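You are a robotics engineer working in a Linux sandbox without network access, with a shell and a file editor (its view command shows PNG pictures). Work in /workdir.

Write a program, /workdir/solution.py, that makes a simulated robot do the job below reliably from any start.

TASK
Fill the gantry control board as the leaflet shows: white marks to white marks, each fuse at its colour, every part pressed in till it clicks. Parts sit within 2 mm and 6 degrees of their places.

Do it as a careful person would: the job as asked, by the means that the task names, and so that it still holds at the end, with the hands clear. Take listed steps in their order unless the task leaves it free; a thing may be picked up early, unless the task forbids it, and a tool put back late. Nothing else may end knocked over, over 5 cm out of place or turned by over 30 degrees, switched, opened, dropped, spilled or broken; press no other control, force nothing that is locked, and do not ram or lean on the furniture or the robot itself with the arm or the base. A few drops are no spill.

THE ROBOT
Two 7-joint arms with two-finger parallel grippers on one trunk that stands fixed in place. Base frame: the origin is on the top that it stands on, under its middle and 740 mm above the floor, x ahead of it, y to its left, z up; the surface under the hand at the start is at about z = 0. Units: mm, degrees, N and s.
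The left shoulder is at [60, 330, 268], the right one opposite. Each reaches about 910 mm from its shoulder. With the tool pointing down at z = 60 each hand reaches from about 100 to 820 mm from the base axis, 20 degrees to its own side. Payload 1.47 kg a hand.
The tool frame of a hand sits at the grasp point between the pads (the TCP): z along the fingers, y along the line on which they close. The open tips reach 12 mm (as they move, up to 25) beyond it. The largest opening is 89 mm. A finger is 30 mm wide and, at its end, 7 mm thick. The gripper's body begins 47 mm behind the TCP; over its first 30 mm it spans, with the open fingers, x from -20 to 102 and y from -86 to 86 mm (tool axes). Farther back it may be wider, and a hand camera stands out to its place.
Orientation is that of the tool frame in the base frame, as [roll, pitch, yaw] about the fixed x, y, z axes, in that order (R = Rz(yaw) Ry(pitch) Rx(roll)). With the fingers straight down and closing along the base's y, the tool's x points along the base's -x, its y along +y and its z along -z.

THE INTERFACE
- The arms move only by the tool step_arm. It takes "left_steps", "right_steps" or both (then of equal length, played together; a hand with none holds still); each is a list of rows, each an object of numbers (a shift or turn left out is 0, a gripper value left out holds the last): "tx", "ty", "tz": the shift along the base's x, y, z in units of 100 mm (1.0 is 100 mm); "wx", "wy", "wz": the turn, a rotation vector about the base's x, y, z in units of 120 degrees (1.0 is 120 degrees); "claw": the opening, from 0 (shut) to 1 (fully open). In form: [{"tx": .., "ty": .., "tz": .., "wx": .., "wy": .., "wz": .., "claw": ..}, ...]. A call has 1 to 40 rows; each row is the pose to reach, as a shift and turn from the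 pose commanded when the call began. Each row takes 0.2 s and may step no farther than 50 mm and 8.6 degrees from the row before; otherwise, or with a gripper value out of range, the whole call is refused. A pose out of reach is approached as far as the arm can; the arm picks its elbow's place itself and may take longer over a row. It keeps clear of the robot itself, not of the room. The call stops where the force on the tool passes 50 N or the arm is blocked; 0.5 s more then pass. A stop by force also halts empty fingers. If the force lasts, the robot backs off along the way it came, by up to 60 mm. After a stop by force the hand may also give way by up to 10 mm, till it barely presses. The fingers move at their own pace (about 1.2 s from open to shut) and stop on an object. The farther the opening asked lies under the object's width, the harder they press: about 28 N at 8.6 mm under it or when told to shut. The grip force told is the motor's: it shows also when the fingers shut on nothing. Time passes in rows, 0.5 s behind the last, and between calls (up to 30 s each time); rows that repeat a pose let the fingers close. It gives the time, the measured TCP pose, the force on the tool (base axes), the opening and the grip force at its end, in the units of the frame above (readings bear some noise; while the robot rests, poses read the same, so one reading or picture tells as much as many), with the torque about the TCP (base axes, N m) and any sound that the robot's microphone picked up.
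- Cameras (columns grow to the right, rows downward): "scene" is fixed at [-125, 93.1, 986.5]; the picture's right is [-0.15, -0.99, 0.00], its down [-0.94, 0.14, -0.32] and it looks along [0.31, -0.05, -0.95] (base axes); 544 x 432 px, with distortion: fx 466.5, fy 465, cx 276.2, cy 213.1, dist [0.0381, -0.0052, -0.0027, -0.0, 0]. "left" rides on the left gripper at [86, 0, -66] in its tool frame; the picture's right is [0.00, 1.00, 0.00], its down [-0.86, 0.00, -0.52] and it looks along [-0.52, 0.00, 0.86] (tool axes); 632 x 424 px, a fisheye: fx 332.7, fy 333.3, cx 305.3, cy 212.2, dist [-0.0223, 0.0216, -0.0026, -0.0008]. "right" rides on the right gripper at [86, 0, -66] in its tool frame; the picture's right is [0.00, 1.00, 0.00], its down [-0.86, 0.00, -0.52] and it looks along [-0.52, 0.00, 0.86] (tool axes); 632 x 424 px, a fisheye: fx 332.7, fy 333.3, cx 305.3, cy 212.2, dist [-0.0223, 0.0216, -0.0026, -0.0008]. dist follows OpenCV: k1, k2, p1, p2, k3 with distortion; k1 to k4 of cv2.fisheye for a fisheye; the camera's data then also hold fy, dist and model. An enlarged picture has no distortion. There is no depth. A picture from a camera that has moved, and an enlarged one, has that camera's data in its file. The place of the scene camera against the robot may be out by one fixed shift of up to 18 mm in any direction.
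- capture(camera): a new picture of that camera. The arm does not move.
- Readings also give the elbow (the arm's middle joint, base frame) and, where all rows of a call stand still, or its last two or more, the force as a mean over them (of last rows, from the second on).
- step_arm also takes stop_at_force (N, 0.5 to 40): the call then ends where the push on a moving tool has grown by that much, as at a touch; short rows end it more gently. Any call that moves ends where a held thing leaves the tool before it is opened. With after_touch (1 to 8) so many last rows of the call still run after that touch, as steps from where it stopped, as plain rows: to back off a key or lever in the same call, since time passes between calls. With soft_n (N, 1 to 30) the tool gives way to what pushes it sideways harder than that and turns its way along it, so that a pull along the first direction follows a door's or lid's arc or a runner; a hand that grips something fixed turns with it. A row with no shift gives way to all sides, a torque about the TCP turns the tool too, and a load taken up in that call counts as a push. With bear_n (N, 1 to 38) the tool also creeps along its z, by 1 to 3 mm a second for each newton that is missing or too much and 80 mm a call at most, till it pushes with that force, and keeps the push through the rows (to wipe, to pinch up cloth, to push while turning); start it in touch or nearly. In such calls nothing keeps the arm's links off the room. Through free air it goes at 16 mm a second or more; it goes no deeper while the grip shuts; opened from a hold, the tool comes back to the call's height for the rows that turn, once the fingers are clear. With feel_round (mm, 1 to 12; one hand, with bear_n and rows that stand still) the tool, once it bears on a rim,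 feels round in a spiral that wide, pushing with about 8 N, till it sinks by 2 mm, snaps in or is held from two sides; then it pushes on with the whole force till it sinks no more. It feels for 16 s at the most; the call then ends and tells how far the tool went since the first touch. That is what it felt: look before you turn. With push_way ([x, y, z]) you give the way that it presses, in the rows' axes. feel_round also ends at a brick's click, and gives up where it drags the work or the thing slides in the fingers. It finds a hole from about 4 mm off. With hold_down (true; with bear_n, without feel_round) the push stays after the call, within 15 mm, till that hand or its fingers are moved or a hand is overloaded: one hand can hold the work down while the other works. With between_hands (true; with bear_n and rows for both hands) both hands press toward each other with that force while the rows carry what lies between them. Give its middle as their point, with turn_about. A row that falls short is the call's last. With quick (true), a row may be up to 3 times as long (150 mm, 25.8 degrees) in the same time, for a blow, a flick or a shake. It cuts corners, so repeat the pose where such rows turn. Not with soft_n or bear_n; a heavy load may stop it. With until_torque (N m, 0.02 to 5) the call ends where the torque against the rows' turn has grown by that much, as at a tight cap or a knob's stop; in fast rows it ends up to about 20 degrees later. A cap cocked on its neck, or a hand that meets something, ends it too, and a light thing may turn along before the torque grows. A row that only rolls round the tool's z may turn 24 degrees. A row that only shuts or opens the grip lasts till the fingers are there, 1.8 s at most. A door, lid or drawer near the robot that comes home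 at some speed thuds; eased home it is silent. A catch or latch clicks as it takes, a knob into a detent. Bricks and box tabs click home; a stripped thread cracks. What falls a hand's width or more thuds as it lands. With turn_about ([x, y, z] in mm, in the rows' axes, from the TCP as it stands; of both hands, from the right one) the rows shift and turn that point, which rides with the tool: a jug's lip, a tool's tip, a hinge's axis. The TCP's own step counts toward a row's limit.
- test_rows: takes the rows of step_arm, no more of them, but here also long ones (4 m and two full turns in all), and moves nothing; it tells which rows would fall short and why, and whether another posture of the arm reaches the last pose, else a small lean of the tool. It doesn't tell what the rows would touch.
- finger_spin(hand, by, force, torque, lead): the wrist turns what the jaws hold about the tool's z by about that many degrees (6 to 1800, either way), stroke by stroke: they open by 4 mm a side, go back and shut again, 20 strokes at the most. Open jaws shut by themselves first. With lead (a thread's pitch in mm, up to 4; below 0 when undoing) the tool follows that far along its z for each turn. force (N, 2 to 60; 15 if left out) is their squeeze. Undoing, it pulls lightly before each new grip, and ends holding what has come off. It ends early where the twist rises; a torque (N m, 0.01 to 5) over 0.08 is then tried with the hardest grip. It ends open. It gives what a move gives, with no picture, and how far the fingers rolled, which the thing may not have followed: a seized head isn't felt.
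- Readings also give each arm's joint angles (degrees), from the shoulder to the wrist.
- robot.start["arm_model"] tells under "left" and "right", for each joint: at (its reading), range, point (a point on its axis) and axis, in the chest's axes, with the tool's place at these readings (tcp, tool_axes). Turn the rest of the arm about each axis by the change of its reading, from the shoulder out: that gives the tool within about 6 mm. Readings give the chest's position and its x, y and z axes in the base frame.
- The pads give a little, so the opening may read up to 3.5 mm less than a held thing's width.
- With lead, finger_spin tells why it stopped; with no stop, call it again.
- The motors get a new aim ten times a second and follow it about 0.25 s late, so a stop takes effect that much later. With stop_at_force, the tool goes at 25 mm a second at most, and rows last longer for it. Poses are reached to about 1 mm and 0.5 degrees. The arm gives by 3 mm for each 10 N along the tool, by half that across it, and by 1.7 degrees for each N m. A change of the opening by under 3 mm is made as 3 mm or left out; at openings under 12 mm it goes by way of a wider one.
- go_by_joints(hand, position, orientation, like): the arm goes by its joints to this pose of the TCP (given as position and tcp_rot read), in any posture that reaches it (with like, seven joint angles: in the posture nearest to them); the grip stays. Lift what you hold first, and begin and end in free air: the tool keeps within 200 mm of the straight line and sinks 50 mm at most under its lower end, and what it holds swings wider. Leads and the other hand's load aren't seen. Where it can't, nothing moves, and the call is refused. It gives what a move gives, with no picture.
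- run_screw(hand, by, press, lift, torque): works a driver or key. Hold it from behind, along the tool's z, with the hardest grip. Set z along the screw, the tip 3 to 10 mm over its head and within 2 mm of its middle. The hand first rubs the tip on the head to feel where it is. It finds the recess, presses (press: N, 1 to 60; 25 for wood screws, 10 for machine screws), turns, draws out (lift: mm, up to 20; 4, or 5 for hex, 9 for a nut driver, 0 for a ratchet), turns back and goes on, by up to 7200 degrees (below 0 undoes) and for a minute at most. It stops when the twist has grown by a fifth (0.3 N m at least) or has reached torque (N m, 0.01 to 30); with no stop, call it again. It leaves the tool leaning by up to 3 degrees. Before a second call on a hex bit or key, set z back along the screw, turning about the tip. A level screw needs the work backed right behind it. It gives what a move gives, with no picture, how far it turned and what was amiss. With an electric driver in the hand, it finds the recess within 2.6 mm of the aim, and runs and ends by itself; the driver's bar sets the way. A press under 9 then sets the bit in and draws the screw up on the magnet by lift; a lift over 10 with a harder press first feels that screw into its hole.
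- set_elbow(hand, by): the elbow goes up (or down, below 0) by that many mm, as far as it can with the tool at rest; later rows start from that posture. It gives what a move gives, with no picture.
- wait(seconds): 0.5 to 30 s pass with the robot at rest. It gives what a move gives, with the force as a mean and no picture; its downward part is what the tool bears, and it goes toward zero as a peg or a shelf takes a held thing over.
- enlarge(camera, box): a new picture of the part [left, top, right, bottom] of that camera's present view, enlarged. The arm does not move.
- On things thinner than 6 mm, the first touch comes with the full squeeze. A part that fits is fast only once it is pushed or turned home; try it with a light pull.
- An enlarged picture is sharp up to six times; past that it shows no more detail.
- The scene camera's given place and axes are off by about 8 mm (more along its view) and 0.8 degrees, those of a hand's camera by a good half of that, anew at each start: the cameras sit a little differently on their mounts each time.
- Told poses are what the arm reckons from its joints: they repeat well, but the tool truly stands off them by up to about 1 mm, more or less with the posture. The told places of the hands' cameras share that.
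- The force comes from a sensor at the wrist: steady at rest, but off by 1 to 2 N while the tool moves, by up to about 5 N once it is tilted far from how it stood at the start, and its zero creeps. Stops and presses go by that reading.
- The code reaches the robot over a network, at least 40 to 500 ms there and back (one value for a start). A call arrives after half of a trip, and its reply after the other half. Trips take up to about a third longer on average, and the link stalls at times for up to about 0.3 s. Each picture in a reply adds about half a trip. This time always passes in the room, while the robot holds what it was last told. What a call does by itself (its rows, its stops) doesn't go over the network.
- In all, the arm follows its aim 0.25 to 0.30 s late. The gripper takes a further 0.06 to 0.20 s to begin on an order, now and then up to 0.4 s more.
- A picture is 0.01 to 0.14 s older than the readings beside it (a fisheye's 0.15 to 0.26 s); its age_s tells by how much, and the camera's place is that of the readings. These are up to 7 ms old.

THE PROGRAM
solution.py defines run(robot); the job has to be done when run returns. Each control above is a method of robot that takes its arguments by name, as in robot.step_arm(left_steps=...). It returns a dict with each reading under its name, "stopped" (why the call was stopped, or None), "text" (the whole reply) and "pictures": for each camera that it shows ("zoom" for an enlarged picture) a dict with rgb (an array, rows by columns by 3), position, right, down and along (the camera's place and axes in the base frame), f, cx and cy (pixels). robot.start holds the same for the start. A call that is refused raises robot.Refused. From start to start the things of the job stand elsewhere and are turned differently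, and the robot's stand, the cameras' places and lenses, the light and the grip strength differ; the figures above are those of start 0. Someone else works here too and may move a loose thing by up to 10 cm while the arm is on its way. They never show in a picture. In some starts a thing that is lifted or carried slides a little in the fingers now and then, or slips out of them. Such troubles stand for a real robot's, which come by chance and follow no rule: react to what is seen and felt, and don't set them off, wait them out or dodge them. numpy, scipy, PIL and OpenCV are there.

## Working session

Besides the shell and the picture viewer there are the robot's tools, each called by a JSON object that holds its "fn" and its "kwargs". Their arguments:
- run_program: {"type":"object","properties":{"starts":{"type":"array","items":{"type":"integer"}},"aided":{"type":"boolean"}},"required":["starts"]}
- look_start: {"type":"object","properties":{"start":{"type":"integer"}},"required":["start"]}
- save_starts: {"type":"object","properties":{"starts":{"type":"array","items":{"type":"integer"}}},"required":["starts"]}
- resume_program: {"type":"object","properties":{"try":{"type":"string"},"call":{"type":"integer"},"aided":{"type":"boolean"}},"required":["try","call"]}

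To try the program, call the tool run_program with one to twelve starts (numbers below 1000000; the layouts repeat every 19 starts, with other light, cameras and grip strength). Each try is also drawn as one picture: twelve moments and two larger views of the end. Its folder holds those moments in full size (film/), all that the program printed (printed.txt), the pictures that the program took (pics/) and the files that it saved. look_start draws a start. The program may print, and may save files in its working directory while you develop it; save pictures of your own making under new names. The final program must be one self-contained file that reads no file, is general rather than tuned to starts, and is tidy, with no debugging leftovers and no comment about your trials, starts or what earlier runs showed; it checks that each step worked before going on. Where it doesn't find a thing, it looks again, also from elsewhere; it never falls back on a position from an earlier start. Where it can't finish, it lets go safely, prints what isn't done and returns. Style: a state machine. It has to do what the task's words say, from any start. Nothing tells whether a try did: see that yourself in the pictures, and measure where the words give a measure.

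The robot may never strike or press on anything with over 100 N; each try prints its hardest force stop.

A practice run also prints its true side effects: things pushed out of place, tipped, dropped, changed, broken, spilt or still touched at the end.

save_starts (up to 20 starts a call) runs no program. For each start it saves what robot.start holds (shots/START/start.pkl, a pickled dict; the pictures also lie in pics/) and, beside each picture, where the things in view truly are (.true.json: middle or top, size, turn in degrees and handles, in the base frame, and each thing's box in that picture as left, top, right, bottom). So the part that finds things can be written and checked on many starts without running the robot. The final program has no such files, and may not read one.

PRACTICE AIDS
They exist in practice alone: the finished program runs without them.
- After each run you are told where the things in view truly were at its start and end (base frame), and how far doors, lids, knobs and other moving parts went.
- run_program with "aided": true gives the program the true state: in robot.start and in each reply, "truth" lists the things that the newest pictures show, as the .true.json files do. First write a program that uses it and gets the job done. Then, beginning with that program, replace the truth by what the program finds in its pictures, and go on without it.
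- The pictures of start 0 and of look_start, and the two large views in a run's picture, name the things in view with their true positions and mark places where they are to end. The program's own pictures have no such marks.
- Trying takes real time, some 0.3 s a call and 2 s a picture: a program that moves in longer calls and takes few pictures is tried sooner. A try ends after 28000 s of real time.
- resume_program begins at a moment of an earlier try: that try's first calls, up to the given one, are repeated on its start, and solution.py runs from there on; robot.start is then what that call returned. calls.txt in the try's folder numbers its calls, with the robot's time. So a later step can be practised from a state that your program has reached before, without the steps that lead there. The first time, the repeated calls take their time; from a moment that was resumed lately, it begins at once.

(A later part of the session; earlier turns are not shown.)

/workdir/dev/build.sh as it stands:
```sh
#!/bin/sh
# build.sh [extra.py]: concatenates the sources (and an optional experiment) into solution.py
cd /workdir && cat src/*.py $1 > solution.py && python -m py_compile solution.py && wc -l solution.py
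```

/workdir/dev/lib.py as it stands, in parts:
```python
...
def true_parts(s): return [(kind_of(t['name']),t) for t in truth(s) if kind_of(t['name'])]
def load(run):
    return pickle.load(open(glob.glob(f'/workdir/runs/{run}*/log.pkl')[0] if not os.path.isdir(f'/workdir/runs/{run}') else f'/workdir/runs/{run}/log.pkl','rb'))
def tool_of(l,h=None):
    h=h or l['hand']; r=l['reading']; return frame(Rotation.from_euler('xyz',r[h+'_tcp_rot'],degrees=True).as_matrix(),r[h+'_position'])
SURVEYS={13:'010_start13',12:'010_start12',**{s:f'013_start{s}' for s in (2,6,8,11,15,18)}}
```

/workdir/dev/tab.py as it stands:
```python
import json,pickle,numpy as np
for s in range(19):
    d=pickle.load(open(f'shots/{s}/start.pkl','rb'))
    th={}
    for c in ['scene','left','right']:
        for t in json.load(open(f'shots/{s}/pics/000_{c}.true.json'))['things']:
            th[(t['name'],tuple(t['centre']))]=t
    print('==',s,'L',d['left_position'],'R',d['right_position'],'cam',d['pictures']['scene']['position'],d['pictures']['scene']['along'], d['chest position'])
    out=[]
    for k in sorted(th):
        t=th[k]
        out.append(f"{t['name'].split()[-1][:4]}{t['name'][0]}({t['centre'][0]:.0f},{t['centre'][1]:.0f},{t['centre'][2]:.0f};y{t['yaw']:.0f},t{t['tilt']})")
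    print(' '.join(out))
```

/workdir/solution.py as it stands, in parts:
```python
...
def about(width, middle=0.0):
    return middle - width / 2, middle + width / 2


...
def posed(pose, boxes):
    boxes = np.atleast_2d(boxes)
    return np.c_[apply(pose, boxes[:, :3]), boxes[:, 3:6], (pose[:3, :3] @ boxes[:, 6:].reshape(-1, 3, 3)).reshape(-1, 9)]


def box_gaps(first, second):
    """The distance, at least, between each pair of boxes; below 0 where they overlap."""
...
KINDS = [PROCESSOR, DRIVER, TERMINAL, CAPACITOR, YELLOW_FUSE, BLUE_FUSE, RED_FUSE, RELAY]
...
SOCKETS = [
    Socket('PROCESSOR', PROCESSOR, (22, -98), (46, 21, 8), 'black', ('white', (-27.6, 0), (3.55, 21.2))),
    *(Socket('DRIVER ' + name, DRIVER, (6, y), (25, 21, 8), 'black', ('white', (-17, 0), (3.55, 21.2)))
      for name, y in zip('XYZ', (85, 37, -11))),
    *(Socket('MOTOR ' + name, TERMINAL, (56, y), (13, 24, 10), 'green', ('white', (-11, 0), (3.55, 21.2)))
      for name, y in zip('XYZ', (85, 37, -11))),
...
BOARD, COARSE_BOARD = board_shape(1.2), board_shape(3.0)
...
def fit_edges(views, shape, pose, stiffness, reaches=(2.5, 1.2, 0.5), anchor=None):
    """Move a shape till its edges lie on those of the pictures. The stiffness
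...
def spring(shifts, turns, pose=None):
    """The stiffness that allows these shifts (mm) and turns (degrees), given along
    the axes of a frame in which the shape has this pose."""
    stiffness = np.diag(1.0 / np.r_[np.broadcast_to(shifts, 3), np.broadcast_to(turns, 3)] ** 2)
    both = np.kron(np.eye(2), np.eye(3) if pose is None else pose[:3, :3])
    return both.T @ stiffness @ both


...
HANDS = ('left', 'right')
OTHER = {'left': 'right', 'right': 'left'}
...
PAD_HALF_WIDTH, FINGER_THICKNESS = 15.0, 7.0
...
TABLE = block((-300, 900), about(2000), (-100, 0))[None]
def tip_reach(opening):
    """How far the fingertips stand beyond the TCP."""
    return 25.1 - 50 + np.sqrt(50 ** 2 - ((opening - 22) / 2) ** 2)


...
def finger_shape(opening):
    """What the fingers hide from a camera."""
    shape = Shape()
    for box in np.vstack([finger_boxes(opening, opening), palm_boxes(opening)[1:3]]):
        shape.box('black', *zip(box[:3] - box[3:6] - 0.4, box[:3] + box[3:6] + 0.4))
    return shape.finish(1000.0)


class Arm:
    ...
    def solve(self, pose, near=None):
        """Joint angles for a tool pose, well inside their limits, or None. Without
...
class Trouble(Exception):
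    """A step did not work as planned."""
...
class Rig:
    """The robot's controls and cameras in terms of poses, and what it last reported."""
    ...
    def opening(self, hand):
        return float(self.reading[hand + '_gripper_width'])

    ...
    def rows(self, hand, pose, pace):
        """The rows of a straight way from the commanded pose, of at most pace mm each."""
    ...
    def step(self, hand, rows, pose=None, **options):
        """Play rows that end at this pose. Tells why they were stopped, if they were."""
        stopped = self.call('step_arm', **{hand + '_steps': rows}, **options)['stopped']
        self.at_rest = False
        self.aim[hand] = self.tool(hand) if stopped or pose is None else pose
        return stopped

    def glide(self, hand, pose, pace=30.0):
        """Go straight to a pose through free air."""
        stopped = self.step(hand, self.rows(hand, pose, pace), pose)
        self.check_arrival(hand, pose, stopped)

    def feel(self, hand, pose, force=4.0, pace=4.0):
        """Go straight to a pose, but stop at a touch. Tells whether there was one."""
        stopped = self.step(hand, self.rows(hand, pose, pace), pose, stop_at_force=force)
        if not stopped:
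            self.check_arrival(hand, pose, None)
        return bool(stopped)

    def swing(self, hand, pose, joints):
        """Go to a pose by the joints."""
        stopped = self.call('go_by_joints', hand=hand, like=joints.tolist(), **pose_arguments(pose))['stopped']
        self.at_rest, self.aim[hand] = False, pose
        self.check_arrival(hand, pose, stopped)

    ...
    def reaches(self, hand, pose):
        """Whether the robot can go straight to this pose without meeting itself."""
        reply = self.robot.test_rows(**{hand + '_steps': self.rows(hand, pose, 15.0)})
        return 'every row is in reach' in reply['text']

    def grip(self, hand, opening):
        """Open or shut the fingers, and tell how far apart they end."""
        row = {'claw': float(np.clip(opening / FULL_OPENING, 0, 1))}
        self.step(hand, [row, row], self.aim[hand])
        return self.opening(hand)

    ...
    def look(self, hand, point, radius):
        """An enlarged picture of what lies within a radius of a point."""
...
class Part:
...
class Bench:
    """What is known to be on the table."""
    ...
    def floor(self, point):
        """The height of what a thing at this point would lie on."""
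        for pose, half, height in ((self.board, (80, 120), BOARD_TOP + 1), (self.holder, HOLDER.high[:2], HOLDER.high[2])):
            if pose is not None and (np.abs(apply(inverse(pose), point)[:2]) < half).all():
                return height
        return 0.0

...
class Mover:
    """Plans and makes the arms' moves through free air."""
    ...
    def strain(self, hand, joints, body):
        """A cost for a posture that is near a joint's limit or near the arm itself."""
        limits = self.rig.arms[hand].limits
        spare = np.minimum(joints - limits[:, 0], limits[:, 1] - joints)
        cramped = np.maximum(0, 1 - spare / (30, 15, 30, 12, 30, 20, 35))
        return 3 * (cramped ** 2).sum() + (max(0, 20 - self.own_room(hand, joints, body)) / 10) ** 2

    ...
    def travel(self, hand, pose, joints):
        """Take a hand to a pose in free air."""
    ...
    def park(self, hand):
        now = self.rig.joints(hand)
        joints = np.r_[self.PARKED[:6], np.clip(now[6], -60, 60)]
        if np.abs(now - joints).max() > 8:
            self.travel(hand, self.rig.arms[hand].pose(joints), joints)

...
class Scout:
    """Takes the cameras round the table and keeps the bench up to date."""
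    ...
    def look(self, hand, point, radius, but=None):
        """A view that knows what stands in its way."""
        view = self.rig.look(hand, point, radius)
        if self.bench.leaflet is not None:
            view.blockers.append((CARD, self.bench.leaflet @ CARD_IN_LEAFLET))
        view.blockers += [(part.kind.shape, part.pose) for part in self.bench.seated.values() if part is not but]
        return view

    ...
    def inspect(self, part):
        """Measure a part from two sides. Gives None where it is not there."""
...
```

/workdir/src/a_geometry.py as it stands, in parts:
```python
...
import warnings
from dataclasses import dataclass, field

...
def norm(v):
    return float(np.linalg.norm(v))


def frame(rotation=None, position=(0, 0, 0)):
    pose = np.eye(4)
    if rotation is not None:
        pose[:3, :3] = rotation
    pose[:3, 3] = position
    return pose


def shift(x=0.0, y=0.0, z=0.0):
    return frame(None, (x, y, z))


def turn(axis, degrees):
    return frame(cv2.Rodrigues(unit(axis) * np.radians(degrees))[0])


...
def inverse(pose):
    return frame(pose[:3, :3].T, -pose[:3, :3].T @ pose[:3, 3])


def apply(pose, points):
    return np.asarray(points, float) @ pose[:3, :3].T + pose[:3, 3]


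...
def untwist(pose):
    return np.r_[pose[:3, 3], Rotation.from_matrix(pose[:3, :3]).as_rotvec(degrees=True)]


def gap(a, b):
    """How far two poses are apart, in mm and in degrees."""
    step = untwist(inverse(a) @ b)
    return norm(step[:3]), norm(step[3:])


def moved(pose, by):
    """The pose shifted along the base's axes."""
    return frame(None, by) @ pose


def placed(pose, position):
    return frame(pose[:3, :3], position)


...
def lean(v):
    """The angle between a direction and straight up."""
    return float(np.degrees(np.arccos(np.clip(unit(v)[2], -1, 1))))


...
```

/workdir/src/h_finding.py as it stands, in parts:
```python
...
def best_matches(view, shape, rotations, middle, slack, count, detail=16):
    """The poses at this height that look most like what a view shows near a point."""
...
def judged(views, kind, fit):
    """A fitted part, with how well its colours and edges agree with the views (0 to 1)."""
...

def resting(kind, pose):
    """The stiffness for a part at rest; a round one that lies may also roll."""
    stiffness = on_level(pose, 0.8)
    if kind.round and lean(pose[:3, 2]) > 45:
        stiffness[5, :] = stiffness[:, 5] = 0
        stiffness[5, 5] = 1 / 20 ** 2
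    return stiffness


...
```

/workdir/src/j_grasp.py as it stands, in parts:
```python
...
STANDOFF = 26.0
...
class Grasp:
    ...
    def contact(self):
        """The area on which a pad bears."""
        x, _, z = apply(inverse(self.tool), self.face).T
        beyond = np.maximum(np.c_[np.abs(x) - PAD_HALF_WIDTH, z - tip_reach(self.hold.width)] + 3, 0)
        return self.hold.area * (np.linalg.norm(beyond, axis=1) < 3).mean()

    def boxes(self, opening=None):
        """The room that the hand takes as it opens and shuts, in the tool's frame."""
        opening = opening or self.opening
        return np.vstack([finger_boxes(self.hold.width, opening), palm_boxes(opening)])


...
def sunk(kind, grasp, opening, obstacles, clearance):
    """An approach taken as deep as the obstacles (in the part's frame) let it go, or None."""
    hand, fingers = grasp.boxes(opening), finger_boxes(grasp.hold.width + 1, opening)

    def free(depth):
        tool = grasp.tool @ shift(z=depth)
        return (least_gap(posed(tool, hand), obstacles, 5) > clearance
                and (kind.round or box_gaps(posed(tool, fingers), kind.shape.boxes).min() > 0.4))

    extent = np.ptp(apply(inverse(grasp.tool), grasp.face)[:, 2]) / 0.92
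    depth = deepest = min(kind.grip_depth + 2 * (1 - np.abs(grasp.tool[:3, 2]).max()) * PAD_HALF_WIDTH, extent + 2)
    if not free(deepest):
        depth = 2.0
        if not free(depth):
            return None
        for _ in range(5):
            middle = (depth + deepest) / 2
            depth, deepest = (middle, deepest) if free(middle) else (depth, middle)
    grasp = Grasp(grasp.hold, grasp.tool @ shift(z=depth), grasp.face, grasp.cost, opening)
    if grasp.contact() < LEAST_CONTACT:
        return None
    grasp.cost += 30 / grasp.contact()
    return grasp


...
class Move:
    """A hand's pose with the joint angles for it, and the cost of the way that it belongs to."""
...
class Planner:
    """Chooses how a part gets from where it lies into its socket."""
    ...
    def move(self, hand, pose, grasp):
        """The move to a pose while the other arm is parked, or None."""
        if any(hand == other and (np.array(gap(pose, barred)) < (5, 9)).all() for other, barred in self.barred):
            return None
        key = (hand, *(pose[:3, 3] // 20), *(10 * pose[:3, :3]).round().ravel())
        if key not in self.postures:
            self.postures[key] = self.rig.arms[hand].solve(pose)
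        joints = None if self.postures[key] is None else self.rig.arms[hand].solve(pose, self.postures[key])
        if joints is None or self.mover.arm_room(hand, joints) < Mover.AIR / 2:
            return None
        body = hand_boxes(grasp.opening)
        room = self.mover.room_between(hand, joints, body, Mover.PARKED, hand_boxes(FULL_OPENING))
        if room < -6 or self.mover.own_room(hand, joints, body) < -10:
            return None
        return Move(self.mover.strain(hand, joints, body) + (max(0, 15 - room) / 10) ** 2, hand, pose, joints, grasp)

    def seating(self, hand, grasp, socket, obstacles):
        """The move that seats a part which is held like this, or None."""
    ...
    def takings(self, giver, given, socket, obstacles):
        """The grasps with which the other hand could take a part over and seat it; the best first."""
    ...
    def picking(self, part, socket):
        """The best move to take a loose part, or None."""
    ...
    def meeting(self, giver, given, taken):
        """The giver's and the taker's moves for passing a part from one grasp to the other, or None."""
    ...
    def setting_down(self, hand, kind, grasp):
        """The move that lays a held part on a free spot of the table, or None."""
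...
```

```bash
cd /workdir; python - <<'E'
p='src/j_grasp.py'; s=open(p).read()
s=s.replace("""    depth = deepest = min(kind.grip_depth + 2 * (1 - np.abs(grasp.tool[:3, 2]).max()) * PAD_HALF_WIDTH, extent + 2)
    if not free(deepest):
        depth = 2.0
""","""    depth = wanted = deepest = min(kind.grip_depth, extent + 2)
    if not free(wanted):
        depth = 2.0
""")
s=s.replace("    grasp.cost += 30 / grasp.contact()\n","    grasp.cost += 30 / grasp.contact() + 4 * (1 - depth / wanted) ** 2\n")
s=s.replace("""        return Move(self.mover.strain(hand, joints, body) + (max(0, 15 - room) / 10) ** 2, hand, pose, joints, grasp)""",
"""        stretch = max(0, norm((pose[:3, 3] - self.rig.arms[hand].foot)[:2]) - 420) / 400
        return Move(self.mover.strain(hand, joints, body) + (max(0, 15 - room) / 10) ** 2 + stretch, hand, pose, joints, grasp)""")
open(p,'w').write(s)
p='src/h_finding.py'; s=open(p).read()
s=s.replace("def resting(kind, pose):",'''def followed(view, part, stiffness, rotations, slack):
    """A part fitted anew near its expected pose, from which it may have turned by one of these rotations."""
    shape, fits = part.kind.shape, []
    matches = best_matches(view, shape, [rotation @ placed(part.pose, (0, 0, 0)) for rotation in rotations], part.middle, slack, 2, 26)
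    for pose in [part.pose] + [pose for _, pose in matches]:
        fits.append(fit_edges([view], shape, pose, stiffness, (1.6, 0.9, 0.5)))
    return max((judged([view], part.kind, fit) for fit in fits), key=lambda found: found.worth)


def resting(kind, pose):''')
open(p,'w').write(s)
E
cat > src/k_hands.py <<'E'


# ---------------------------------------------------------- handling parts

def rolls_of(part, step=15):
    """The turns about its own axis that a part's outline does not give away."""
    return [turn(part.pose[:3, 2], a) for a in (range(0, 360, step) if part.kind.round else (0,))]


class Hands:
    """Takes, passes, lays down and seats one part at a time."""

    PRESS = 30.0

    def __init__(self, mover, scout, planner):
        self.mover, self.scout, self.planner = mover, scout, planner
        self.rig, self.bench = mover.rig, mover.bench
        self.hand = self.kind = self.grasp = None

    def note_hold(self, hand, kind=None, grasp=None):
        self.hand, self.kind, self.grasp = hand, kind, grasp
        for each in HANDS:
            self.mover.held[each] = Part(kind, inverse(grasp.tool)) if grasp and each == hand else None

    def held(self):
        """The held part as it now stands in the base frame."""
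        return Part(self.kind, self.rig.tool(self.hand) @ inverse(self.grasp.tool))

    def grips(self, hand, hold):
        return max(hold.width - 4.0, 1.0) < self.rig.opening(hand) < hold.width + 1.5

    def check_hold(self):
        if not self.grips(self.hand, self.grasp.hold):
            raise Trouble(f'the {self.kind.name} has slipped in the {self.hand} hand')

    def go(self, hand, pose, near):
        """Travel to a pose in a posture near to these joint angles."""
        joints = self.rig.arms[hand].solve(pose, near)
        if joints is None:
            raise Trouble(f'the {hand} arm has no posture for that pose')
        self.mover.travel(hand, pose, joints)

    def adjust(self, hand, pose):
        """Make a short, exact move."""
        self.rig.swing(hand, pose, self.rig.joints(hand))

    def rise(self, hand, height):
        """Lift a hand, straight up if it can and else backward."""
        for pose in (moved(self.rig.aim[hand], height * Z), self.rig.aim[hand] @ shift(z=-height)):
            if self.rig.reaches(hand, pose):
                return self.rig.glide(hand, pose, 10.0)
        raise Trouble(f'the {hand} hand cannot rise')

    def close_in(self, hand, pose, beyond=0.0):
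        """Slide the open fingers round a part. A touch near the end of the way is the floor under it."""
        if not self.rig.reaches(hand, pose):
            raise Trouble(f'the {hand} hand would meet the robot')
        if self.rig.feel(hand, pose @ shift(z=beyond)):
            short = apply(inverse(self.rig.tool(hand)), pose[:3, 3])[2]
            self.adjust(hand, self.rig.tool(hand) @ shift(z=-0.7 if short < 2.5 else -STANDOFF + short))
            if short >= 2.5:
                raise Trouble(f'the {hand} fingers met something {short:.0f} mm early')

    def shut_on(self, hand, part, grasp):
        """Grip a part, and give the grasp as it came about."""
        self.rig.grip(hand, 0)
        if not self.grips(hand, grasp.hold):
            width = self.rig.opening(hand)
            self.rig.grip(hand, grasp.opening)
            raise Trouble(f'the {hand} fingers shut to {width:.0f} mm and not on the {part.kind.name}')
        astray = apply(inverse(part.pose @ grasp.tool), self.rig.tool(hand)[:3, 3])
        return replace(grasp, tool=grasp.tool @ shift(astray[0], 0, astray[2]))

    def hover_over(self, part, move):
        """Bring the open fingers over a loose part and measure it from there. Gives None where it is gone."""
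        hand = move.hand
        self.mover.park(OTHER[hand])
        self.rig.grip(hand, move.grasp.opening)
        self.go(hand, move.pose @ shift(z=-STANDOFF), move.joints)
        view = self.scout.look(hand, part.middle, part.kind.shape.span + 14)
        seen = followed(view, part, resting(part.kind, part.pose), [turn(Z, a) for a in range(-12, 13, 4)], 7)
        return seen if seen.worth > 0.3 else None

    def pick(self, part, move):
        hand, pose = move.hand, part.pose @ move.grasp.tool
        self.adjust(hand, pose @ shift(z=-STANDOFF))
        tips = box_gaps(posed(pose, move.grasp.boxes()), TABLE).min() - self.bench.floor(part.middle)
        self.close_in(hand, pose, 2.0 if -2 < tips < 1.5 else 0.0)
        self.note_hold(hand, part.kind, self.shut_on(hand, part, move.grasp))
        self.bench.loose.remove(part)
        self.rise(hand, 40)
        self.check_hold()

    def measure_held(self, view=None, slide=(3, 0.5, 1.5)):
        """Measure how the part sits in the fingers."""
        part, tool = self.held(), self.rig.tool(self.hand)
        view = view or self.scout.look(self.hand, part.middle, part.kind.shape.span + 8)
        self.check_hold()
        stiffness = spring(slide, (0.7, 4, 0.7), inverse(self.grasp.tool))
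        if part.kind.round:
            stiffness[5, :] = stiffness[:, 5] = 0
            stiffness[5, 5] = 1 / 20 ** 2
        seen = followed(view, part, stiffness, [turn(tool[:3, 1], a) @ roll for a in range(-15, 16, 5) for roll in rolls_of(part)], 5)
        if seen.worth < 0.15:
            raise Trouble(f'the {part.kind.name} does not show in the {self.hand} hand as it should')
        self.note_hold(self.hand, self.kind, replace(self.grasp, tool=inverse(seen.pose) @ tool))

    def pass_over(self, giving, taking):
        """Pass the held part to the other hand."""
        giver, taker, grasp = giving.hand, taking.hand, taking.grasp
        self.go(giver, giving.pose, giving.joints)
        self.check_hold()
        self.rig.grip(taker, grasp.opening)
        self.go(taker, taking.pose @ shift(z=-STANDOFF - 35), taking.joints)
        self.adjust(taker, taking.pose @ shift(z=-STANDOFF))
        self.measure_held()
        part = self.held()
        view = self.scout.look(taker, part.middle, part.kind.shape.span + 10)
        view.blockers.append((finger_shape(self.rig.opening(giver)), self.rig.tool(giver)))
        seen = followed(view, part, spring(1.2, (1.5, 1.5, 20 if part.kind.round else 1.5)), rolls_of(part), 3)
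        if seen.worth > 0.2:
            part = seen
        self.adjust(taker, part.pose @ grasp.tool @ shift(z=-STANDOFF))
        self.close_in(taker, part.pose @ grasp.tool)
        given, taken = self.grasp, self.shut_on(taker, part, grasp)
        self.rig.grip(giver, given.hold.width + 9)
        self.note_hold(taker, self.kind, taken)
        self.rig.glide(giver, self.rig.aim[giver] @ shift(z=-STANDOFF - 35), 10.0)
        self.check_hold()

    def lay_down(self, move):
        """Lay the held part on the table, and give it as it then lies."""
        hand = self.hand
        self.mover.park(OTHER[hand])
        self.go(hand, moved(move.pose, 35 * Z), move.joints)
        self.rig.feel(hand, moved(move.pose, -3 * Z))
        if self.rig.tool(hand)[2, 3] > move.pose[2, 3] + 6:
            self.rise(hand, 30)
            raise Trouble('the spot on the table is not free')
        part = self.held()
        self.let_go(self.grasp.hold.width + 10)
        return part

    def let_go(self, opening):
        hand = self.hand
        self.rig.grip(hand, opening)
        self.note_hold(hand)
        self.rise(hand, 35)

    def sight_socket(self, socket, slide=(3, 0.5, 1.5)):
        """The tool's pose that seats the held part, from one picture of it and the socket."""
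        seat, part = self.bench.board @ socket.seat, self.held()
        view = self.scout.look(self.hand, (part.middle + seat[:3, 3]) / 2, 46)
        self.measure_held(view, slide)
        view.blockers.append((self.kind.shape, self.held().pose))
        fit = fit_edges([view], BOARD, self.bench.board, spring((1.5, 1.5, 0.4), (0.1, 0.1, 0.2)), (2, 1, 0.5))
        if fit.support < 0.3:
            raise Trouble(f'the socket {socket.name} does not show well')
        goals = [fit.pose @ socket.seat @ turn(Z, a) @ self.grasp.tool for a in self.kind.turns]
        return min(goals, key=lambda goal: gap(goal, self.rig.tool(self.hand))[1])

    def enter(self, socket, move):
        """Bring the held part's pins into a socket. Gives the tool's pose for the seated part."""
        hand, pins = self.hand, -self.kind.shape.low[2]
        self.mover.park(OTHER[hand])
        self.go(hand, moved(move.pose, (pins + 10) * Z), move.joints)
        self.adjust(hand, moved(self.sight_socket(socket), (pins + 4) * Z))
        for _ in range(3):
            goal = self.sight_socket(socket)
            self.adjust(hand, moved(goal, (pins + 3) * Z))
            self.rig.feel(hand, goal, 4.0, 2.0)
            if (self.rig.tool(hand) - goal)[2, 3] < pins - 1.5:
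                return goal
            self.adjust(hand, moved(goal, (pins + 3) * Z))
        raise Trouble(f'the {self.kind.name} does not enter {socket.name}')

    def push(self, hand, pose):
        """Press straight down to a pose and beyond it, then ease off."""
        below = moved(self.rig.aim[hand], ((pose - self.rig.aim[hand])[2, 3] - 12) * Z)
        self.rig.step(hand, self.rig.rows(hand, below, 1.2), stop_at_force=self.PRESS)
E
cat > src/l_job.py <<'E'


# --------------------------------------------------------------- the job

class Job:
    """The state machine: each state is a method that gives the next state."""

    MOST_STATES = 60

    def __init__(self, robot):
        self.rig, self.bench = Rig(robot), Bench()
        self.mover = Mover(self.rig, self.bench)
        self.scout, self.planner = Scout(self.mover), Planner(self.mover)
        self.hands = Hands(self.mover, self.scout, self.planner)
        self.socket = self.part = self.move = None
        self.given_up, self.states_used = [], 0

    def run(self):
        state = self.begin
        while state:
            self.states_used += 1
            state = state()

    def begin(self):
        for hand in HANDS:
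            self.rig.glide(hand, moved(self.rig.tool(hand), max(0, 320 - self.rig.tool(hand)[2, 3]) * Z))
        return self.survey

    def survey(self):
        self.scout.survey()
        return self.choose

    def choose(self):
        """Turn to the leaflet's next step."""
        self.socket = next((s for s in SOCKETS if s not in self.bench.seated and s not in self.given_up), None)
        self.states_used, self.planner.barred = 0, []
        return self.locate if self.socket else self.finish

    def locate(self):
        parts = [part for part in self.bench.loose if part.kind is self.socket.kind]
        self.part = parts[0]
        if self.part.worth < 0.45 or self.part.kind.round or len(self.part.kind.turns) > 1 or lean(self.part.pose[:3, 2]) > 20:
            seen = self.scout.inspect(self.part)
            self.part.pose, self.part.worth = seen.pose, seen.worth
        return self.approach

    def approach(self):
        self.move = self.planner.picking(self.part, self.socket)
        seen = self.hands.hover_over(self.part, self.move)
        distance, angle = norm(seen.middle - self.part.middle), gap(seen.pose, self.part.pose)[1]
        self.part.pose = seen.pose
        return self.pick

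    def pick(self):
        self.hands.pick(self.part, self.move)
        return self.route

    def route(self):
        hands, obstacles = self.hands, self.bench.obstacles()
        hands.measure_held()
        self.move = self.planner.seating(hands.hand, hands.grasp, self.socket, obstacles)
        if self.move:
            return self.seat
        for taken in self.planner.takings(hands.hand, hands.grasp, self.socket, obstacles)[:2]:
            self.move = self.planner.meeting(hands.hand, hands.grasp, taken)
            if self.move:
                return self.pass_over
        return self.lay_down

    def pass_over(self):
        self.hands.pass_over(*self.move)
        return self.route

    def lay_down(self):
        hands = self.hands
        self.part = hands.lay_down(self.planner.setting_down(hands.hand, hands.kind, hands.grasp))
        self.bench.loose.insert(0, self.part)
        return self.locate

    def seat(self):
        hands = self.hands
        goal = hands.enter(self.socket, self.move)
        hands.push(hands.hand, goal)
        hands.let_go(hands.grasp.hold.width + 7)
        self.bench.seated[self.socket] = Part(self.socket.kind, self.bench.board @ self.socket.seat)
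        return self.choose

    def finish(self):
        for hand in HANDS:
            self.mover.park(hand)


def run(robot):
    Job(robot).run()
E
sed -i 's/from dataclasses import dataclass, field/from dataclasses import dataclass, field, replace/' src/a_geometry.py
cat > dev/spy.py <<'E'


# ---- development aids
import pickle, time, os, traceback, re
np.set_printoptions(suppress=True, precision=2, linewidth=170)
LOG = []; TRACE = open('trace.txt', 'w')
def say(*a): print(*a, file=TRACE, flush=True)
class Spy:
    def __init__(s, robot):
        s.r = robot; s.start = robot.start; s.Refused = robot.Refused; s.last = dict(robot.start); s.tag = None; s.n = 0; s.job = None
    def __getattr__(s, name):
        def f(**k):
            try:
                r = getattr(s.r, name)(**k)
            except s.Refused as e:
                say('      REFUSED', name, str(e)[:200]); raise
            s.n += 1
            if name != 'test_rows': s.last.update(r)
            elif 'every row is in reach' not in r['text']: say('      test:', r['text'][:260].replace('\n', ' '))
            if name == 'enlarge':
                LOG.append(dict(tag=s.tag, n=s.n, hand=k['camera'], picture=r['pictures']['zoom'], truth=r.get('truth'),
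                                reading={a: b for a, b in s.last.items() if a not in ('pictures', 'text', 'truth')}))
            extra = {a: b for a, b in k.items() if not a.endswith('_steps')} if name == 'step_arm' else {}
            sound = [l for l in r['text'].split('\n') if re.search('sound|click|thud|hear', l, re.I)]
            h = 'left' if 'left_steps' in k or k.get('hand') == 'left' else 'right'
            claw = name == 'step_arm' and 'claw' in k[h + '_steps'][0]
            if extra or sound or r.get('stopped') or claw:
                say(f'      #{s.n} {name} {h} {extra} pos {r.get(h + "_position")} F {r.get(h + "_ft_force")} w {r.get(h + "_gripper_width")} g {r.get(h + "_grip_force")} | {r.get("stopped")} | {sound}')
            return r
        return f
def save_log():
    for l in LOG:
        l['picture'] = dict(l['picture'], rgb=cv2.imencode('.jpg', l['picture']['rgb'], [cv2.IMWRITE_JPEG_QUALITY, 96, cv2.IMWRITE_JPEG_SAMPLING_FACTOR, cv2.IMWRITE_JPEG_SAMPLING_FACTOR_444])[1])
    pickle.dump(LOG, open('log.pkl', 'wb'))
def desc(g): return f'hold{g.hold.axis} w{g.hold.width} +{g.opening-g.hold.width:.0f} z{g.tool[:3,2]} x{g.tool[:3,0]} tip{apply(g.tool,(0,0,tip_reach(g.hold.width)))} A{g.contact():.0f}'
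def wrap_method(cls, name, after):
    old = getattr(cls, name)
    def new(self, *a, **k):
        r = old(self, *a, **k); after(self, r, *a, **k); return r
    setattr(cls, name, new)
_followed = followed
def followed(view, part, stiffness, rotations, slack, *more):
    r = _followed(view, part, stiffness, rotations, slack, *more)
    say(f'    followed#{len(LOG)-1} {part.kind.name} worth {r.worth:.2f} moved {r.middle - part.middle} turned {untwist(inverse(part.pose) @ r.pose)[3:]}')
    LOG[-1].setdefault('fits', []).append((part.kind.name, part.pose, r.pose, r.worth)); LOG[-1]['camera'] = view.camera
    return r
wrap_method(Planner, 'picking', lambda s, m, p, so: say('    plan', p.middle, m and (m.hand, round(float(m.cost), 1), desc(m.grasp))))
wrap_method(Hands, 'sight_socket', lambda s, g, *a, **k: say('    goal', g[:3, 3], 'from here', untwist(inverse(g) @ s.rig.tool(s.hand)), desc(s.grasp)))
wrap_method(Scout, 'inspect', lambda s, m, p: say('    inspect', p.middle, m and (m.middle, m.pose[2, :3], round(float(m.worth), 2))))
def snapshot(job):
    b = job.bench; P = lambda p: (p.kind.name, p.pose, p.worth); h = job.hands
    return dict(board=b.board, leaflet=b.leaflet, holder=b.holder, corr=dict(job.rig.correction), mount=job.rig.mount, loose=[P(p) for p in b.loose], doubtful=[P(p) for p in b.doubtful],
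                seated={s.name: P(p) for s, p in b.seated.items()}, aim=dict(job.rig.aim), res=[])
def restore(job, d):
    b = job.bench; P = lambda t: Part(next(k for k in KINDS if k.name == t[0]), t[1], t[2])
    b.board, b.leaflet, b.holder, job.rig.correction, job.rig.mount, job.rig.aim = d['board'], d['leaflet'], d['holder'], d['corr'], d['mount'], d['aim']
    b.loose, b.doubtful = [P(t) for t in d['loose']], [P(t) for t in d['doubtful']]
    b.seated = {s: P(d['seated'][s.name]) for s in SOCKETS if s.name in d['seated']}; job.scout.tours = 1
SNAPS = {}
def traced(robot, resume=None, only=None):
    robot = Spy(robot); job = Job(robot); t0 = time.time()
    for name in [n for n in vars(Job) if not n.startswith('_') and n != 'run' and callable(getattr(Job, n)) and getattr(Job, n).__code__.co_argcount == 1]:
        def w(f=getattr(job, name), name=name):
            robot.tag = (name, job.socket and job.socket.name)
            if name == 'choose': SNAPS[robot.n] = snapshot(job)
            say(f'[{robot.n} t={job.rig.reading["time"]:.0f} real={time.time() - t0:.0f}] {name} {job.socket and job.socket.name}')
            try: return f()
            except Trouble as e: say('  TROUBLE', e); raise
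        w.__name__ = name
        setattr(job, name, w)
    if resume:
        d = pickle.load(open(f'/workdir/runs/{resume[0]}/snaps.pkl', 'rb'))[resume[1]]; robot.n = resume[1]
        restore(job, d); job.begin = job.choose
    if only: job.given_up = [s for s in SOCKETS if s.name not in only]
    try: job.run()
    except Exception: print(traceback.format_exc()[-900:])
    finally:
        save_log(); pickle.dump(SNAPS, open('snaps.pkl', 'wb'))
        if SNAPS: pickle.dump(SNAPS[min(SNAPS)], open('bench.pkl', 'wb'))
    print('time', job.rig.reading['time'], 'real', round(time.time() - t0), 'seated', len(job.bench.seated))
E
cat > dev/go.sh <<'E'
#!/bin/sh
# go.sh "args of traced": builds solution.py with the tracing wrapper
cd /workdir; (cat dev/spy.py; echo "def run(robot): traced(robot, $1)") > /tmp/x.py; dev/build.sh /tmp/x.py
E
chmod +x dev/go.sh; dev/go.sh ""; python - <<'E'
import re
p='/workdir/dev/lib.py'; s=open(p).read()
s=s.replace("def load(run):\n    return pickle","def load(run):\n    L=_load(run)\n    for l in L:\n        if l['picture']['rgb'].ndim<3: l['picture']['rgb']=cv2.imdecode(l['picture']['rgb'],1)\n    return L\ndef _load(run):\n    return pickle")
open(p,'w').write(s)
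E
df -h /workdir | tail -1; du -sh runs; head -5 runs/014_start6/calls.txt; python dev/tab.py | head -60
```

```text
2047 solution.py
/dev/vda        252G  1.9G   80G   3% /
487M	runs
1 1.2 s step_arm
2 2.1 s step_arm
3 4.5 s go_by_joints
4 7.3 s go_by_joints
5 8.4 s go_by_joints
== 0 L [348.7, 177.6, 352.3] R [378.2, -101.2, 329.7] cam [-125.    93.1  986.5] [ 0.3127 -0.0466 -0.9487] [-0.0, -0.0, 267.9]
relab(147,31,18;y35,t0) relab(344,241,18;y-160,t0) fuseb(161,-231,3;y3,t90) modub(403,-5,10;y-108,t0) capab(410,-118,9;y-81,t90) leafc(569,52,133;y-90,t0) blocg(249,-136,12;y177,t0) blocg(399,-85,7;y83,t90) blocg(575,-215,12;y99,t0) holdp(335,-195,8;y-90,t0) drivp(84,151,12;y-47,t0) drivp(117,226,12;y-151,t0) drivp(259,252,12;y-65,t0) fuser(149,-100,3;y109,t90) piecw(380,-368,16;y96,t0) fusey(466,-212,3;y-87,t90)
== 1 L [388.0, 517.6, 255.8] R [462.3, 20.3, 298.8] cam [-257.9 -346.6 1061.8] [ 0.4696  0.4105 -0.7817] [-0.0, 0.1, 268.1]
relab(325,470,18;y13,t0) relab(327,357,18;y24,t0) fuseb(294,-18,3;y7,t90) modub(224,374,10;y157,t0) capab(256,-31,9;y-1,t90) fland(352,700,26;y-80,t0) blocg(263,43,7;y-7,t90) blocg(273,-142,12;y102,t0) blocg(505,262,12;y79,t0) holdp(385,-45,8;y-90,t0) drivp(144,394,12;y19,t0) drivp(179,215,12;y16,t0) drivp(491,310,12;y-59,t0) fuser(219,42,3;y139,t90) disct(246,646,5;y-58,t0) fusey(201,-121,3;y-80,t90)
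== 2 L [414.6, 205.1, 259.3] R [357.0, -161.0, 346.6] cam [ 83.1 727.  722. ] [ 0.2833 -0.6651 -0.691 ] [-0.1, -0.0, 268.1]
relab(297,292,18;y-50,t0) relab(311,236,18;y-142,t0) fuseb(364,-93,6;y90,t97) modub(337,373,10;y-17,t0) capab(456,-259,9;y26,t90) leafc(576,56,133;y-91,t0) blocg(140,-220,12;y13,t0) blocg(404,-42,12;y135,t0) blocg(411,86,12;y-14,t0) holdp(335,-195,8;y-90,t0) drivp(164,160,12;y71,t0) drivp(228,242,12;y150,t0) drivp(358,300,12;y-124,t0) fuser(230,-127,3;y-50,t90) piecw(380,-368,16;y96,t0) fusey(466,-204,3;y54,t90)
== 3 L [440.6, 254.5, 323.9] R [379.5, -96.5, 293.6] cam [-106.9  354.2  823.9] [ 0.4515 -0.2916 -0.8433] [-0.1, -0.1, 268.0]
relab(184,131,18;y30,t0) relab(370,276,18;y-155,t0) fuseb(434,-15,3;y-148,t90) modub(28,139,10;y153,t0) capab(406,-267,9;y-91,t90) leafc(579,36,133;y-90,t0) blocg(372,-113,7;y-177,t90) blocg(382,-160,12;y168,t0) blocg(391,22,12;y-139,t0) holdp(216,-232,8;y-64,t0) drivp(124,221,12;y46,t0) drivp(183,56,12;y-152,t0) drivp(441,289,12;y-100,t0) fuser(244,48,15;y84,t90) piecw(380,-368,16;y96,t0) fusey(237,-132,10;y159,t90)
== 4 L [503.7, 358.9, 287.4] R [511.8, -60.8, 275.8] cam [-112.6   70.4 1002.6] [ 0.4462  0.0048 -0.8949] [-0.1, -0.0, 268.1]
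relab(239,209,18;y-5,t0) relab(301,215,18;y177,t0) fuseb(246,-140,3;y121,t90) modub(483,329,10;y140,t0) capab(438,-80,9;y39,t90) leafc(577,33,133;y-90,t0) fland(302,550,26;y-80,t0) blocg(403,-23,7;y89,t90) blocg(426,-159,12;y-113,t0) blocg(449,-266,12;y97,t0) holdp(335,-195,8;y-90,t0) drivp(167,234,12;y119,t0) drivp(368,275,12;y-123,t0) drivp(424,258,12;y77,t0) fuser(132,13,3;y177,t90) fusey(153,-71,3;y-120,t90)
== 5 L [406.0, 223.6, 326.5] R [435.6, -155.6, 245.8] cam [-253.6 -459.8 1086.5] [ 0.4602  0.4115 -0.7867] [-0.0, 0.1, 267.9]
relab(233,235,18;y97,t0) relab(418,97,18;y-18,t0) fuseb(191,-156,3;y145,t90) modub(113,-18,10;y125,t0) capab(423,35,9;y-162,t90) leafc(573,78,133;y-92,t0) blocg(122,57,12;y-170,t0) blocg(201,-116,12;y-103,t0) blocg(442,-41,12;y-24,t0) holdp(388,-232,8;y-84,t0) drivp(193,296,12;y165,t0) drivp(355,313,12;y-16,t0) drivp(399,-83,12;y90,t0) fuser(327,-95,5;y90,t88) piecw(380,-368,16;y96,t0) fusey(435,-152,3;y-3,t90)
== 6 L [426.5, 180.1, 251.4] R [365.8, -141.8, 306.0] cam [-27.3  45.9 998.4] [ 0.2307 -0.0016 -0.973 ] [0.0, 0.1, 268.2]
relab(155,27,18;y-21,t0) relab(198,-81,18;y177,t0) fuseb(413,-202,3;y91,t90) modub(541,209,10;y106,t0) capab(419,-38,9;y-120,t90) leafc(550,-50,133;y-93,t0) blocg(132,-108,12;y116,t0) blocg(176,-150,12;y30,t0) blocg(324,-305,12;y42,t0) holdp(333,-192,8;y-91,t0) drivp(276,260,12;y58,t0) drivp(302,203,12;y92,t0) drivp(377,206,12;y-88,t0) fuser(387,-124,12;y-158,t114) piecw(380,-368,16;y96,t0) fusey(412,-168,3;y-63,t90)
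== 7 L [355.1, 164.9, 330.8] R [431.8, -167.2, 303.6] cam [-103.  -300.2  881.1] [ 0.3972  0.3795 -0.8356] [-0.1, 0.1, 267.9]
relab(221,237,18;y-107,t0) relab(360,256,18;y98,t0) fuseb(449,-230,3;y100,t90) modub(337,363,10;y-145,t0) capab(218,-111,9;y179,t90) leafc(621,48,133;y-91,t0) blocg(236,-298,12;y-48,t0) blocg(291,-161,12;y135,t0) blocg(475,-43,12;y38,t0) holdp(385,-195,8;y-90,t0) drivp(206,307,12;y-68,t0) drivp(276,221,12;y-140,t0) drivp(470,6,12;y-80,t0) fuser(511,-202,3;y-121,t90) piecw(430,-368,16;y96,t0) fusey(307,-258,3;y178,t90)
== 8 L [404.1, 451.7, 290.0] R [454.4, 85.6, 259.6] cam [-24.4 716.7 767.2] [ 0.4147 -0.5252 -0.7431] [0.2, 0.1, 267.8]
relab(150,402,18;y-94,t0) relab(319,431,18;y30,t0) fuseb(338,61,8;y90,t126) modub(434,384,10;y-53,t0) capab(202,-56,9;y170,t90) leafc(607,128,133;y-89,t0) fland(352,700,26;y-80,t0) blocg(240,47,12;y-63,t0) blocg(466,145,12;y179,t0) blocg(560,-120,12;y-26,t0) holdp(385,-45,8;y-90,t0) drivp(183,269,12;y-90,t0) drivp(245,354,12;y112,t0) drivp(334,371,12;y17,t0) fuser(401,76,15;y108,t90) fusey(461,87,3;y17,t90)
== 9 L [358.7, 156.3, 335.3] R [425.2, -183.3, 296.2] cam [-71.2 129.2 928.7] [ 0.4301 -0.1313 -0.8932] [-0.1, 0.0, 268.1]
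relab(172,221,18;y-2,t0) relab(417,238,18;y-179,t0) fuseb(155,-174,3;y-57,t90) modub(282,271,10;y-168,t0) capab(202,-239,9;y-26,t90) leafc(564,40,133;y-90,t0) blocg(84,-26,12;y-132,t0) blocg(265,-179,7;y-77,t90) blocg(413,-264,12;y-66,t0) holdp(335,-195,8;y-90,t0) drivp(327,309,12;y8,t0) drivp(393,114,12;y21,t0) drivp(403,-93,12;y169,t0) fuser(243,-75,15;y65,t90) piecw(380,-368,16;y96,t0) fusey(227,-146,3;y-110,t90)
== 10 L [508.8, 424.2, 269.2] R [390.1, -35.9, 332.5] cam [-204.9 -297.8  890.4] [ 0.4311  0.4867 -0.7598] [-0.0, 0.1, 268.0]
relab(122,221,18;y117,t0) relab(325,370,18;y136,t0) fuseb(171,-1,3;y95,t90) modub(144,126,10;y23,t0) capab(141,-6,9;y-86,t90) leafc(534,75,133;y-90,t0) fland(302,600,26;y-80,t0) blocg(233,-256,12;y-86,t0) blocg(403,-8,7;y101,t90) blocg(404,232,12;y-155,t0) holdp(335,-145,8;y-90,t0) drivp(219,368,12;y177,t0) drivp(367,296,12;y140,t0) drivp(505,360,12;y71,t0) fuser(350,-24,15;y87,t90) fusey(190,-140,3;y123,t90)
== 11 L [363.6, 146.2, 351.2] R [665.3, -330.0, 216.1] cam [  15.3 -469.2  917.3] [ 0.3612  0.5025 -0.7855] [-0.1, 0.2, 268.0]
relab(113,258,18;y-75,t0) relab(179,64,18;y93,t0) fuseb(545,-214,3;y23,t90) modub(223,299,10;y61,t0) capab(233,1,9;y60,t90) blocg(396,-304,12;y160,t0) blocg(474,-51,12;y-173,t0) blocg(491,-273,12;y93,t0) holdp(399,-185,8;y-88,t0) piecp(390,-475,16;y176,t0) drivp(247,-29,12;y-146,t0) drivp(354,202,12;y-26,t0) drivp(503,283,12;y-67,t0) fuser(480,-141,3;y-176,t90) piecw(430,-368,16;y96,t0) fusey(375,-194,19;y-88,t0)
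== 12 L [413.6, 489.4, 323.1] R [390.7, 32.0, 306.6] cam [-317.7 -351.4  662.1] [ 0.5155  0.6251 -0.5861] [0.1, -0.1, 268.1]
relab(278,496,18;y35,t0) relab(314,379,18;y16,t0) fuseb(345,81,3;y-89,t90) modub(54,448,10;y133,t0) capab(116,-93,9;y114,t90) leafc(504,207,133;y-88,t0) fland(252,700,26;y-80,t0) blocg(79,232,12;y113,t0) blocg(92,123,12;y-109,t0) blocg(143,65,7;y-80,t90) holdp(175,-41,8;y-65,t0) drivp(234,372,12;y-178,t0) drivp(322,439,12;y77,t0) drivp(361,370,12;y34,t0) fuser(300,58,7;y92,t64) fusey(235,-22,3;y36,t90)
== 13 L [423.8, 185.7, 270.1] R [360.1, -153.7, 349.1] cam [ 11.4  69.  955.6] [ 0.2789 -0.073  -0.9575] [0.0, -0.0, 268.1]
relab(272,268,18;y-168,t0) relab(426,201,18;y31,t0) fuseb(138,-130,3;y-20,t90) modub(90,59,10;y-105,t0) capab(414,-191,9;y23,t90) leafc(562,52,133;y-90,t0) blocg(102,-235,12;y-3,t0) blocg(203,-163,12;y-155,t0) blocg(432,-121,12;y-145,t0) holdp(335,-195,8;y-90,t0) drivp(153,86,12;y9,t0) drivp(186,209,12;y81,t0) drivp(351,304,12;y60,t0) fuser(212,-224,3;y-110,t90) piecw(380,-368,16;y96,t0) fusey(257,-310,3;y-146,t90)
== 14 L [376.9, 108.3, 327.8] R [405.8, -222.4, 312.0] cam [118.4 681.6 700.7] [ 0.2825 -0.6835 -0.6731] [0.1, 0.0, 267.9]
relab(171,83,18;y-144,t0) relab(420,313,18;y136,t0) fuseb(259,-240,3;y-24,t90) modub(481,35,10;y-132,t0) capab(490,-221,9;y141,t90) leafc(630,51,133;y-91,t0) blocg(385,-107,12;y-46,t0) blocg(459,-65,12;y-29,t0) blocg(489,-269,12;y-50,t0) holdp(385,-195,8;y-90,t0) drivp(196,135,12;y-40,t0) drivp(290,300,12;y122,t0) drivp(403,250,12;y-115,t0) fuser(300,-148,3;y171,t90) piecw(430,-368,16;y96,t0) fusey(386,-297,3;y-99,t90)
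== 15 L [376.7, 107.1, 332.6] R [446.1, -288.0, 242.5] cam [  -8.4  -81.4 1010.6] [ 0.2512  0.0964 -0.9631] [0.1, -0.1, 267.9]
relab(127,92,18;y164,t0) relab(237,321,18;y163,t0) fuseb(178,-307,3;y-52,t90) modub(441,43,10;y-45,t0) capab(402,-298,9;y85,t90) blocg(170,-125,12;y-2,t0) blocg(181,-62,7;y78,t90) blocg(440,-168,12;y-65,t0) holdp(335,-195,8;y-90,t0) piecp(340,-475,16;y176,t0) drivp(374,273,12;y-66,t0) drivp(394,204,12;y-146,t0) drivp(420,-102,12;y179,t0) fuser(246,-121,3;y126,t90) piecw(380,-368,16;y96,t0) fusey(160,-170,3;y-160,t90)
== 16 L [345.4, 308.4, 334.1] R [385.7, -71.5, 292.5] cam [-117.3 -224.   867.1] [ 0.4014  0.3531 -0.8451] [-0.2, 0.0, 268.1]
relab(165,190,18;y-44,t0) relab(287,374,18;y-9,t0) fuseb(276,-107,3;y-175,t90) modub(227,193,10;y118,t0) capab(418,-182,9;y-5,t90) leafc(629,58,133;y-89,t0) blocg(142,-57,12;y7,t0) blocg(263,-175,12;y-77,t0) blocg(479,147,12;y111,t0) holdp(385,-95,8;y-90,t0) drivp(176,75,12;y-64,t0) drivp(349,328,12;y52,t0) drivp(383,435,12;y5,t0) fuser(273,56,15;y23,t90) piecw(430,-268,16;y96,t0) fusey(188,26,3;y-66,t90)
== 17 L [374.4, 272.6, 343.2] R [383.8, -72.8, 296.8] cam [-2.280e+01 -3.000e-01  1.001e+03] [ 0.3305  0.0772 -0.9406] [-0.2, -0.0, 268.0]
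relab(286,344,18;y1,t0) relab(488,128,18;y33,t0) fuseb(464,-88,3;y-155,t90) modub(216,372,10;y-161,t0) capab(204,-135,9;y157,t90) leafc(628,125,133;y-92,t0) blocg(230,73,12;y-170,t0) blocg(252,-242,12;y-77,t0) blocg(547,-222,12;y-64,t0) holdp(385,-145,8;y-90,t0) drivp(188,178,12;y133,t0) drivp(363,260,12;y-98,t0) drivp(413,341,12;y-53,t0) fuser(300,-96,3;y21,t90) piecw(430,-318,16;y96,t0) fusey(361,-153,19;y-90,t0)
== 18 L [409.5, 493.2, 251.3] R [462.9, 5.2, 262.1] cam [  20.1  214.5 1016.5] [ 0.1984 -0.0265 -0.9798] [-0.2, 0.1, 268.1]
relab(229,318,18;y-4,t0) relab(340,401,18;y-38,t0) fuseb(330,-31,9;y-32,t138) modub(153,426,10;y-107,t0) capab(491,78,9;y56,t90) leafc(604,89,133;y-90,t0) fland(352,650,26;y-80,t0) blocg(172,81,12;y130,t0) blocg(187,-49,12;y-104,t0) blocg(464,-120,12;y-53,t0) holdp(385,-95,8;y-90,t0) drivp(178,349,12;y-52,t0) drivp(204,167,12;y4,t0) drivp(409,443,12;y10,t0) fuser(216,9,3;y142,t90) fusey(314,-110,3;y143,t90)
```

{"fn": "run_program", "kwargs": {"starts": [4], "aided": true}}

```text
start 4: the program ran to its end; ended at 214 s after 169 calls; force stops 0; side effects: none; picture: runs/015_start4/film.png
truly, at the start (base frame, mm): purple stepper driver middle [368.0, 275.0, 12.0], turned -123.0 degrees; green terminal block middle [449.0, -266.0, 12.0], turned 97.0 degrees; purple stepper driver middle [424.0, 258.0, 12.0], turned 77.0 degrees; green terminal block middle [403.0, -23.0, 7.0], turned 89.0 degrees; purple stepper driver middle [167.0, 234.0, 12.0], turned 119.0 degrees; green terminal block middle [426.0, -159.0, 12.0], turned -113.0 degrees; red fuse middle [132.0, 13.0, 3.0], turned 177.0 degrees; blue fuse middle [246.0, -140.0, 3.0], turned 121.0 degrees; yellow fuse middle [153.0, -71.0, 3.0],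 turned -120.0 degrees; black relay middle [301.0, 215.0, 18.0], turned 177.0 degrees; black relay middle [239.0, 209.0, 18.0], turned -5.0 degrees; blue processor module middle [483.0, 329.0, 10.0], turned 140.0 degrees; brown capacitor middle [438.0, -80.0, 9.0], turned 39.0 degrees; control board leaflet middle [577.0, 33.0, 133.0], turned -90.0 degrees; pink parts holder middle [335.0, -195.0, 8.0], turned -90.0 degrees; dark output flange middle [302.0, 550.0, 26.0], turned -80.0 degrees
truly, at the end (base frame, mm): purple stepper driver middle [368.0, 275.0, 12.0], turned -123.0 degrees; green terminal block middle [449.0, -266.0, 12.0], turned 97.0 degrees; purple stepper driver middle [424.0, 258.0, 12.0], turned 77.0 degrees; green terminal block middle [403.0, -23.0, 7.0], turned 89.0 degrees; purple stepper driver middle [167.0, 234.0, 12.0], turned 119.0 degrees; green terminal block middle [426.0, -159.0, 12.0], turned -113.0 degrees; red fuse middle [132.0, 13.0, 3.0], turned 177.0 degrees; blue fuse middle [246.0, -140.0, 3.0], turned 121.0 degrees; yellow fuse middle [153.0, -71.0, 3.0], turned -120.0 degrees; black relay middle [301.0, 215.0, 18.0], turned 177.0 degrees; black relay middle [239.0, 209.0, 18.0], turned -5.0 degrees; blue processor module middle [289.0, 301.0, 10.0], turned -88.0 degrees; brown capacitor middle [438.0, -80.0, 9.0], turned 39.0 degrees; teal lobed disc middle [196.0, 496.0, 5.0], turned -58.0 degrees; dark output flange middle [302.0, 550.0, 26.0], turned -80.0 degrees; pink puzzle piece middle [340.0, -475.0, 16.0], turned 176.0 degrees
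Traceback (most recent call last):
  File "solution.py", line 2041, in traced
    try: job.run()
         ~~~~~~~^^
  File "solution.py", line 1894, in run
    state = state()
  File "solution.py", line 2033, in w
    try: return f()
                ~^^
  File "solution.py", line 1927, in pick
    self.hands.pick(self.part, self.move)
    ~~~~~~~~~~~~~~~^^^^^^^^^^^^^^^^^^^^^^
  File "solution.py", line 1781, in pick
    self.note_hold(hand, part.kind, self.shut_on(hand, part, move.grasp))
                                    ~~~~~~~~~~~~^^^^^^^^^^^^^^^^^^^^^^^^
  File "solution.py", line 1762, in shut_on
    raise Trouble(f'the {hand} fingers shut to {width:.0f} mm and not on the {part.kind.name}')
<run_path>.Trouble: the left fingers shut to 17 mm and not on the processor

time 214.0 real 154 seated 0
```

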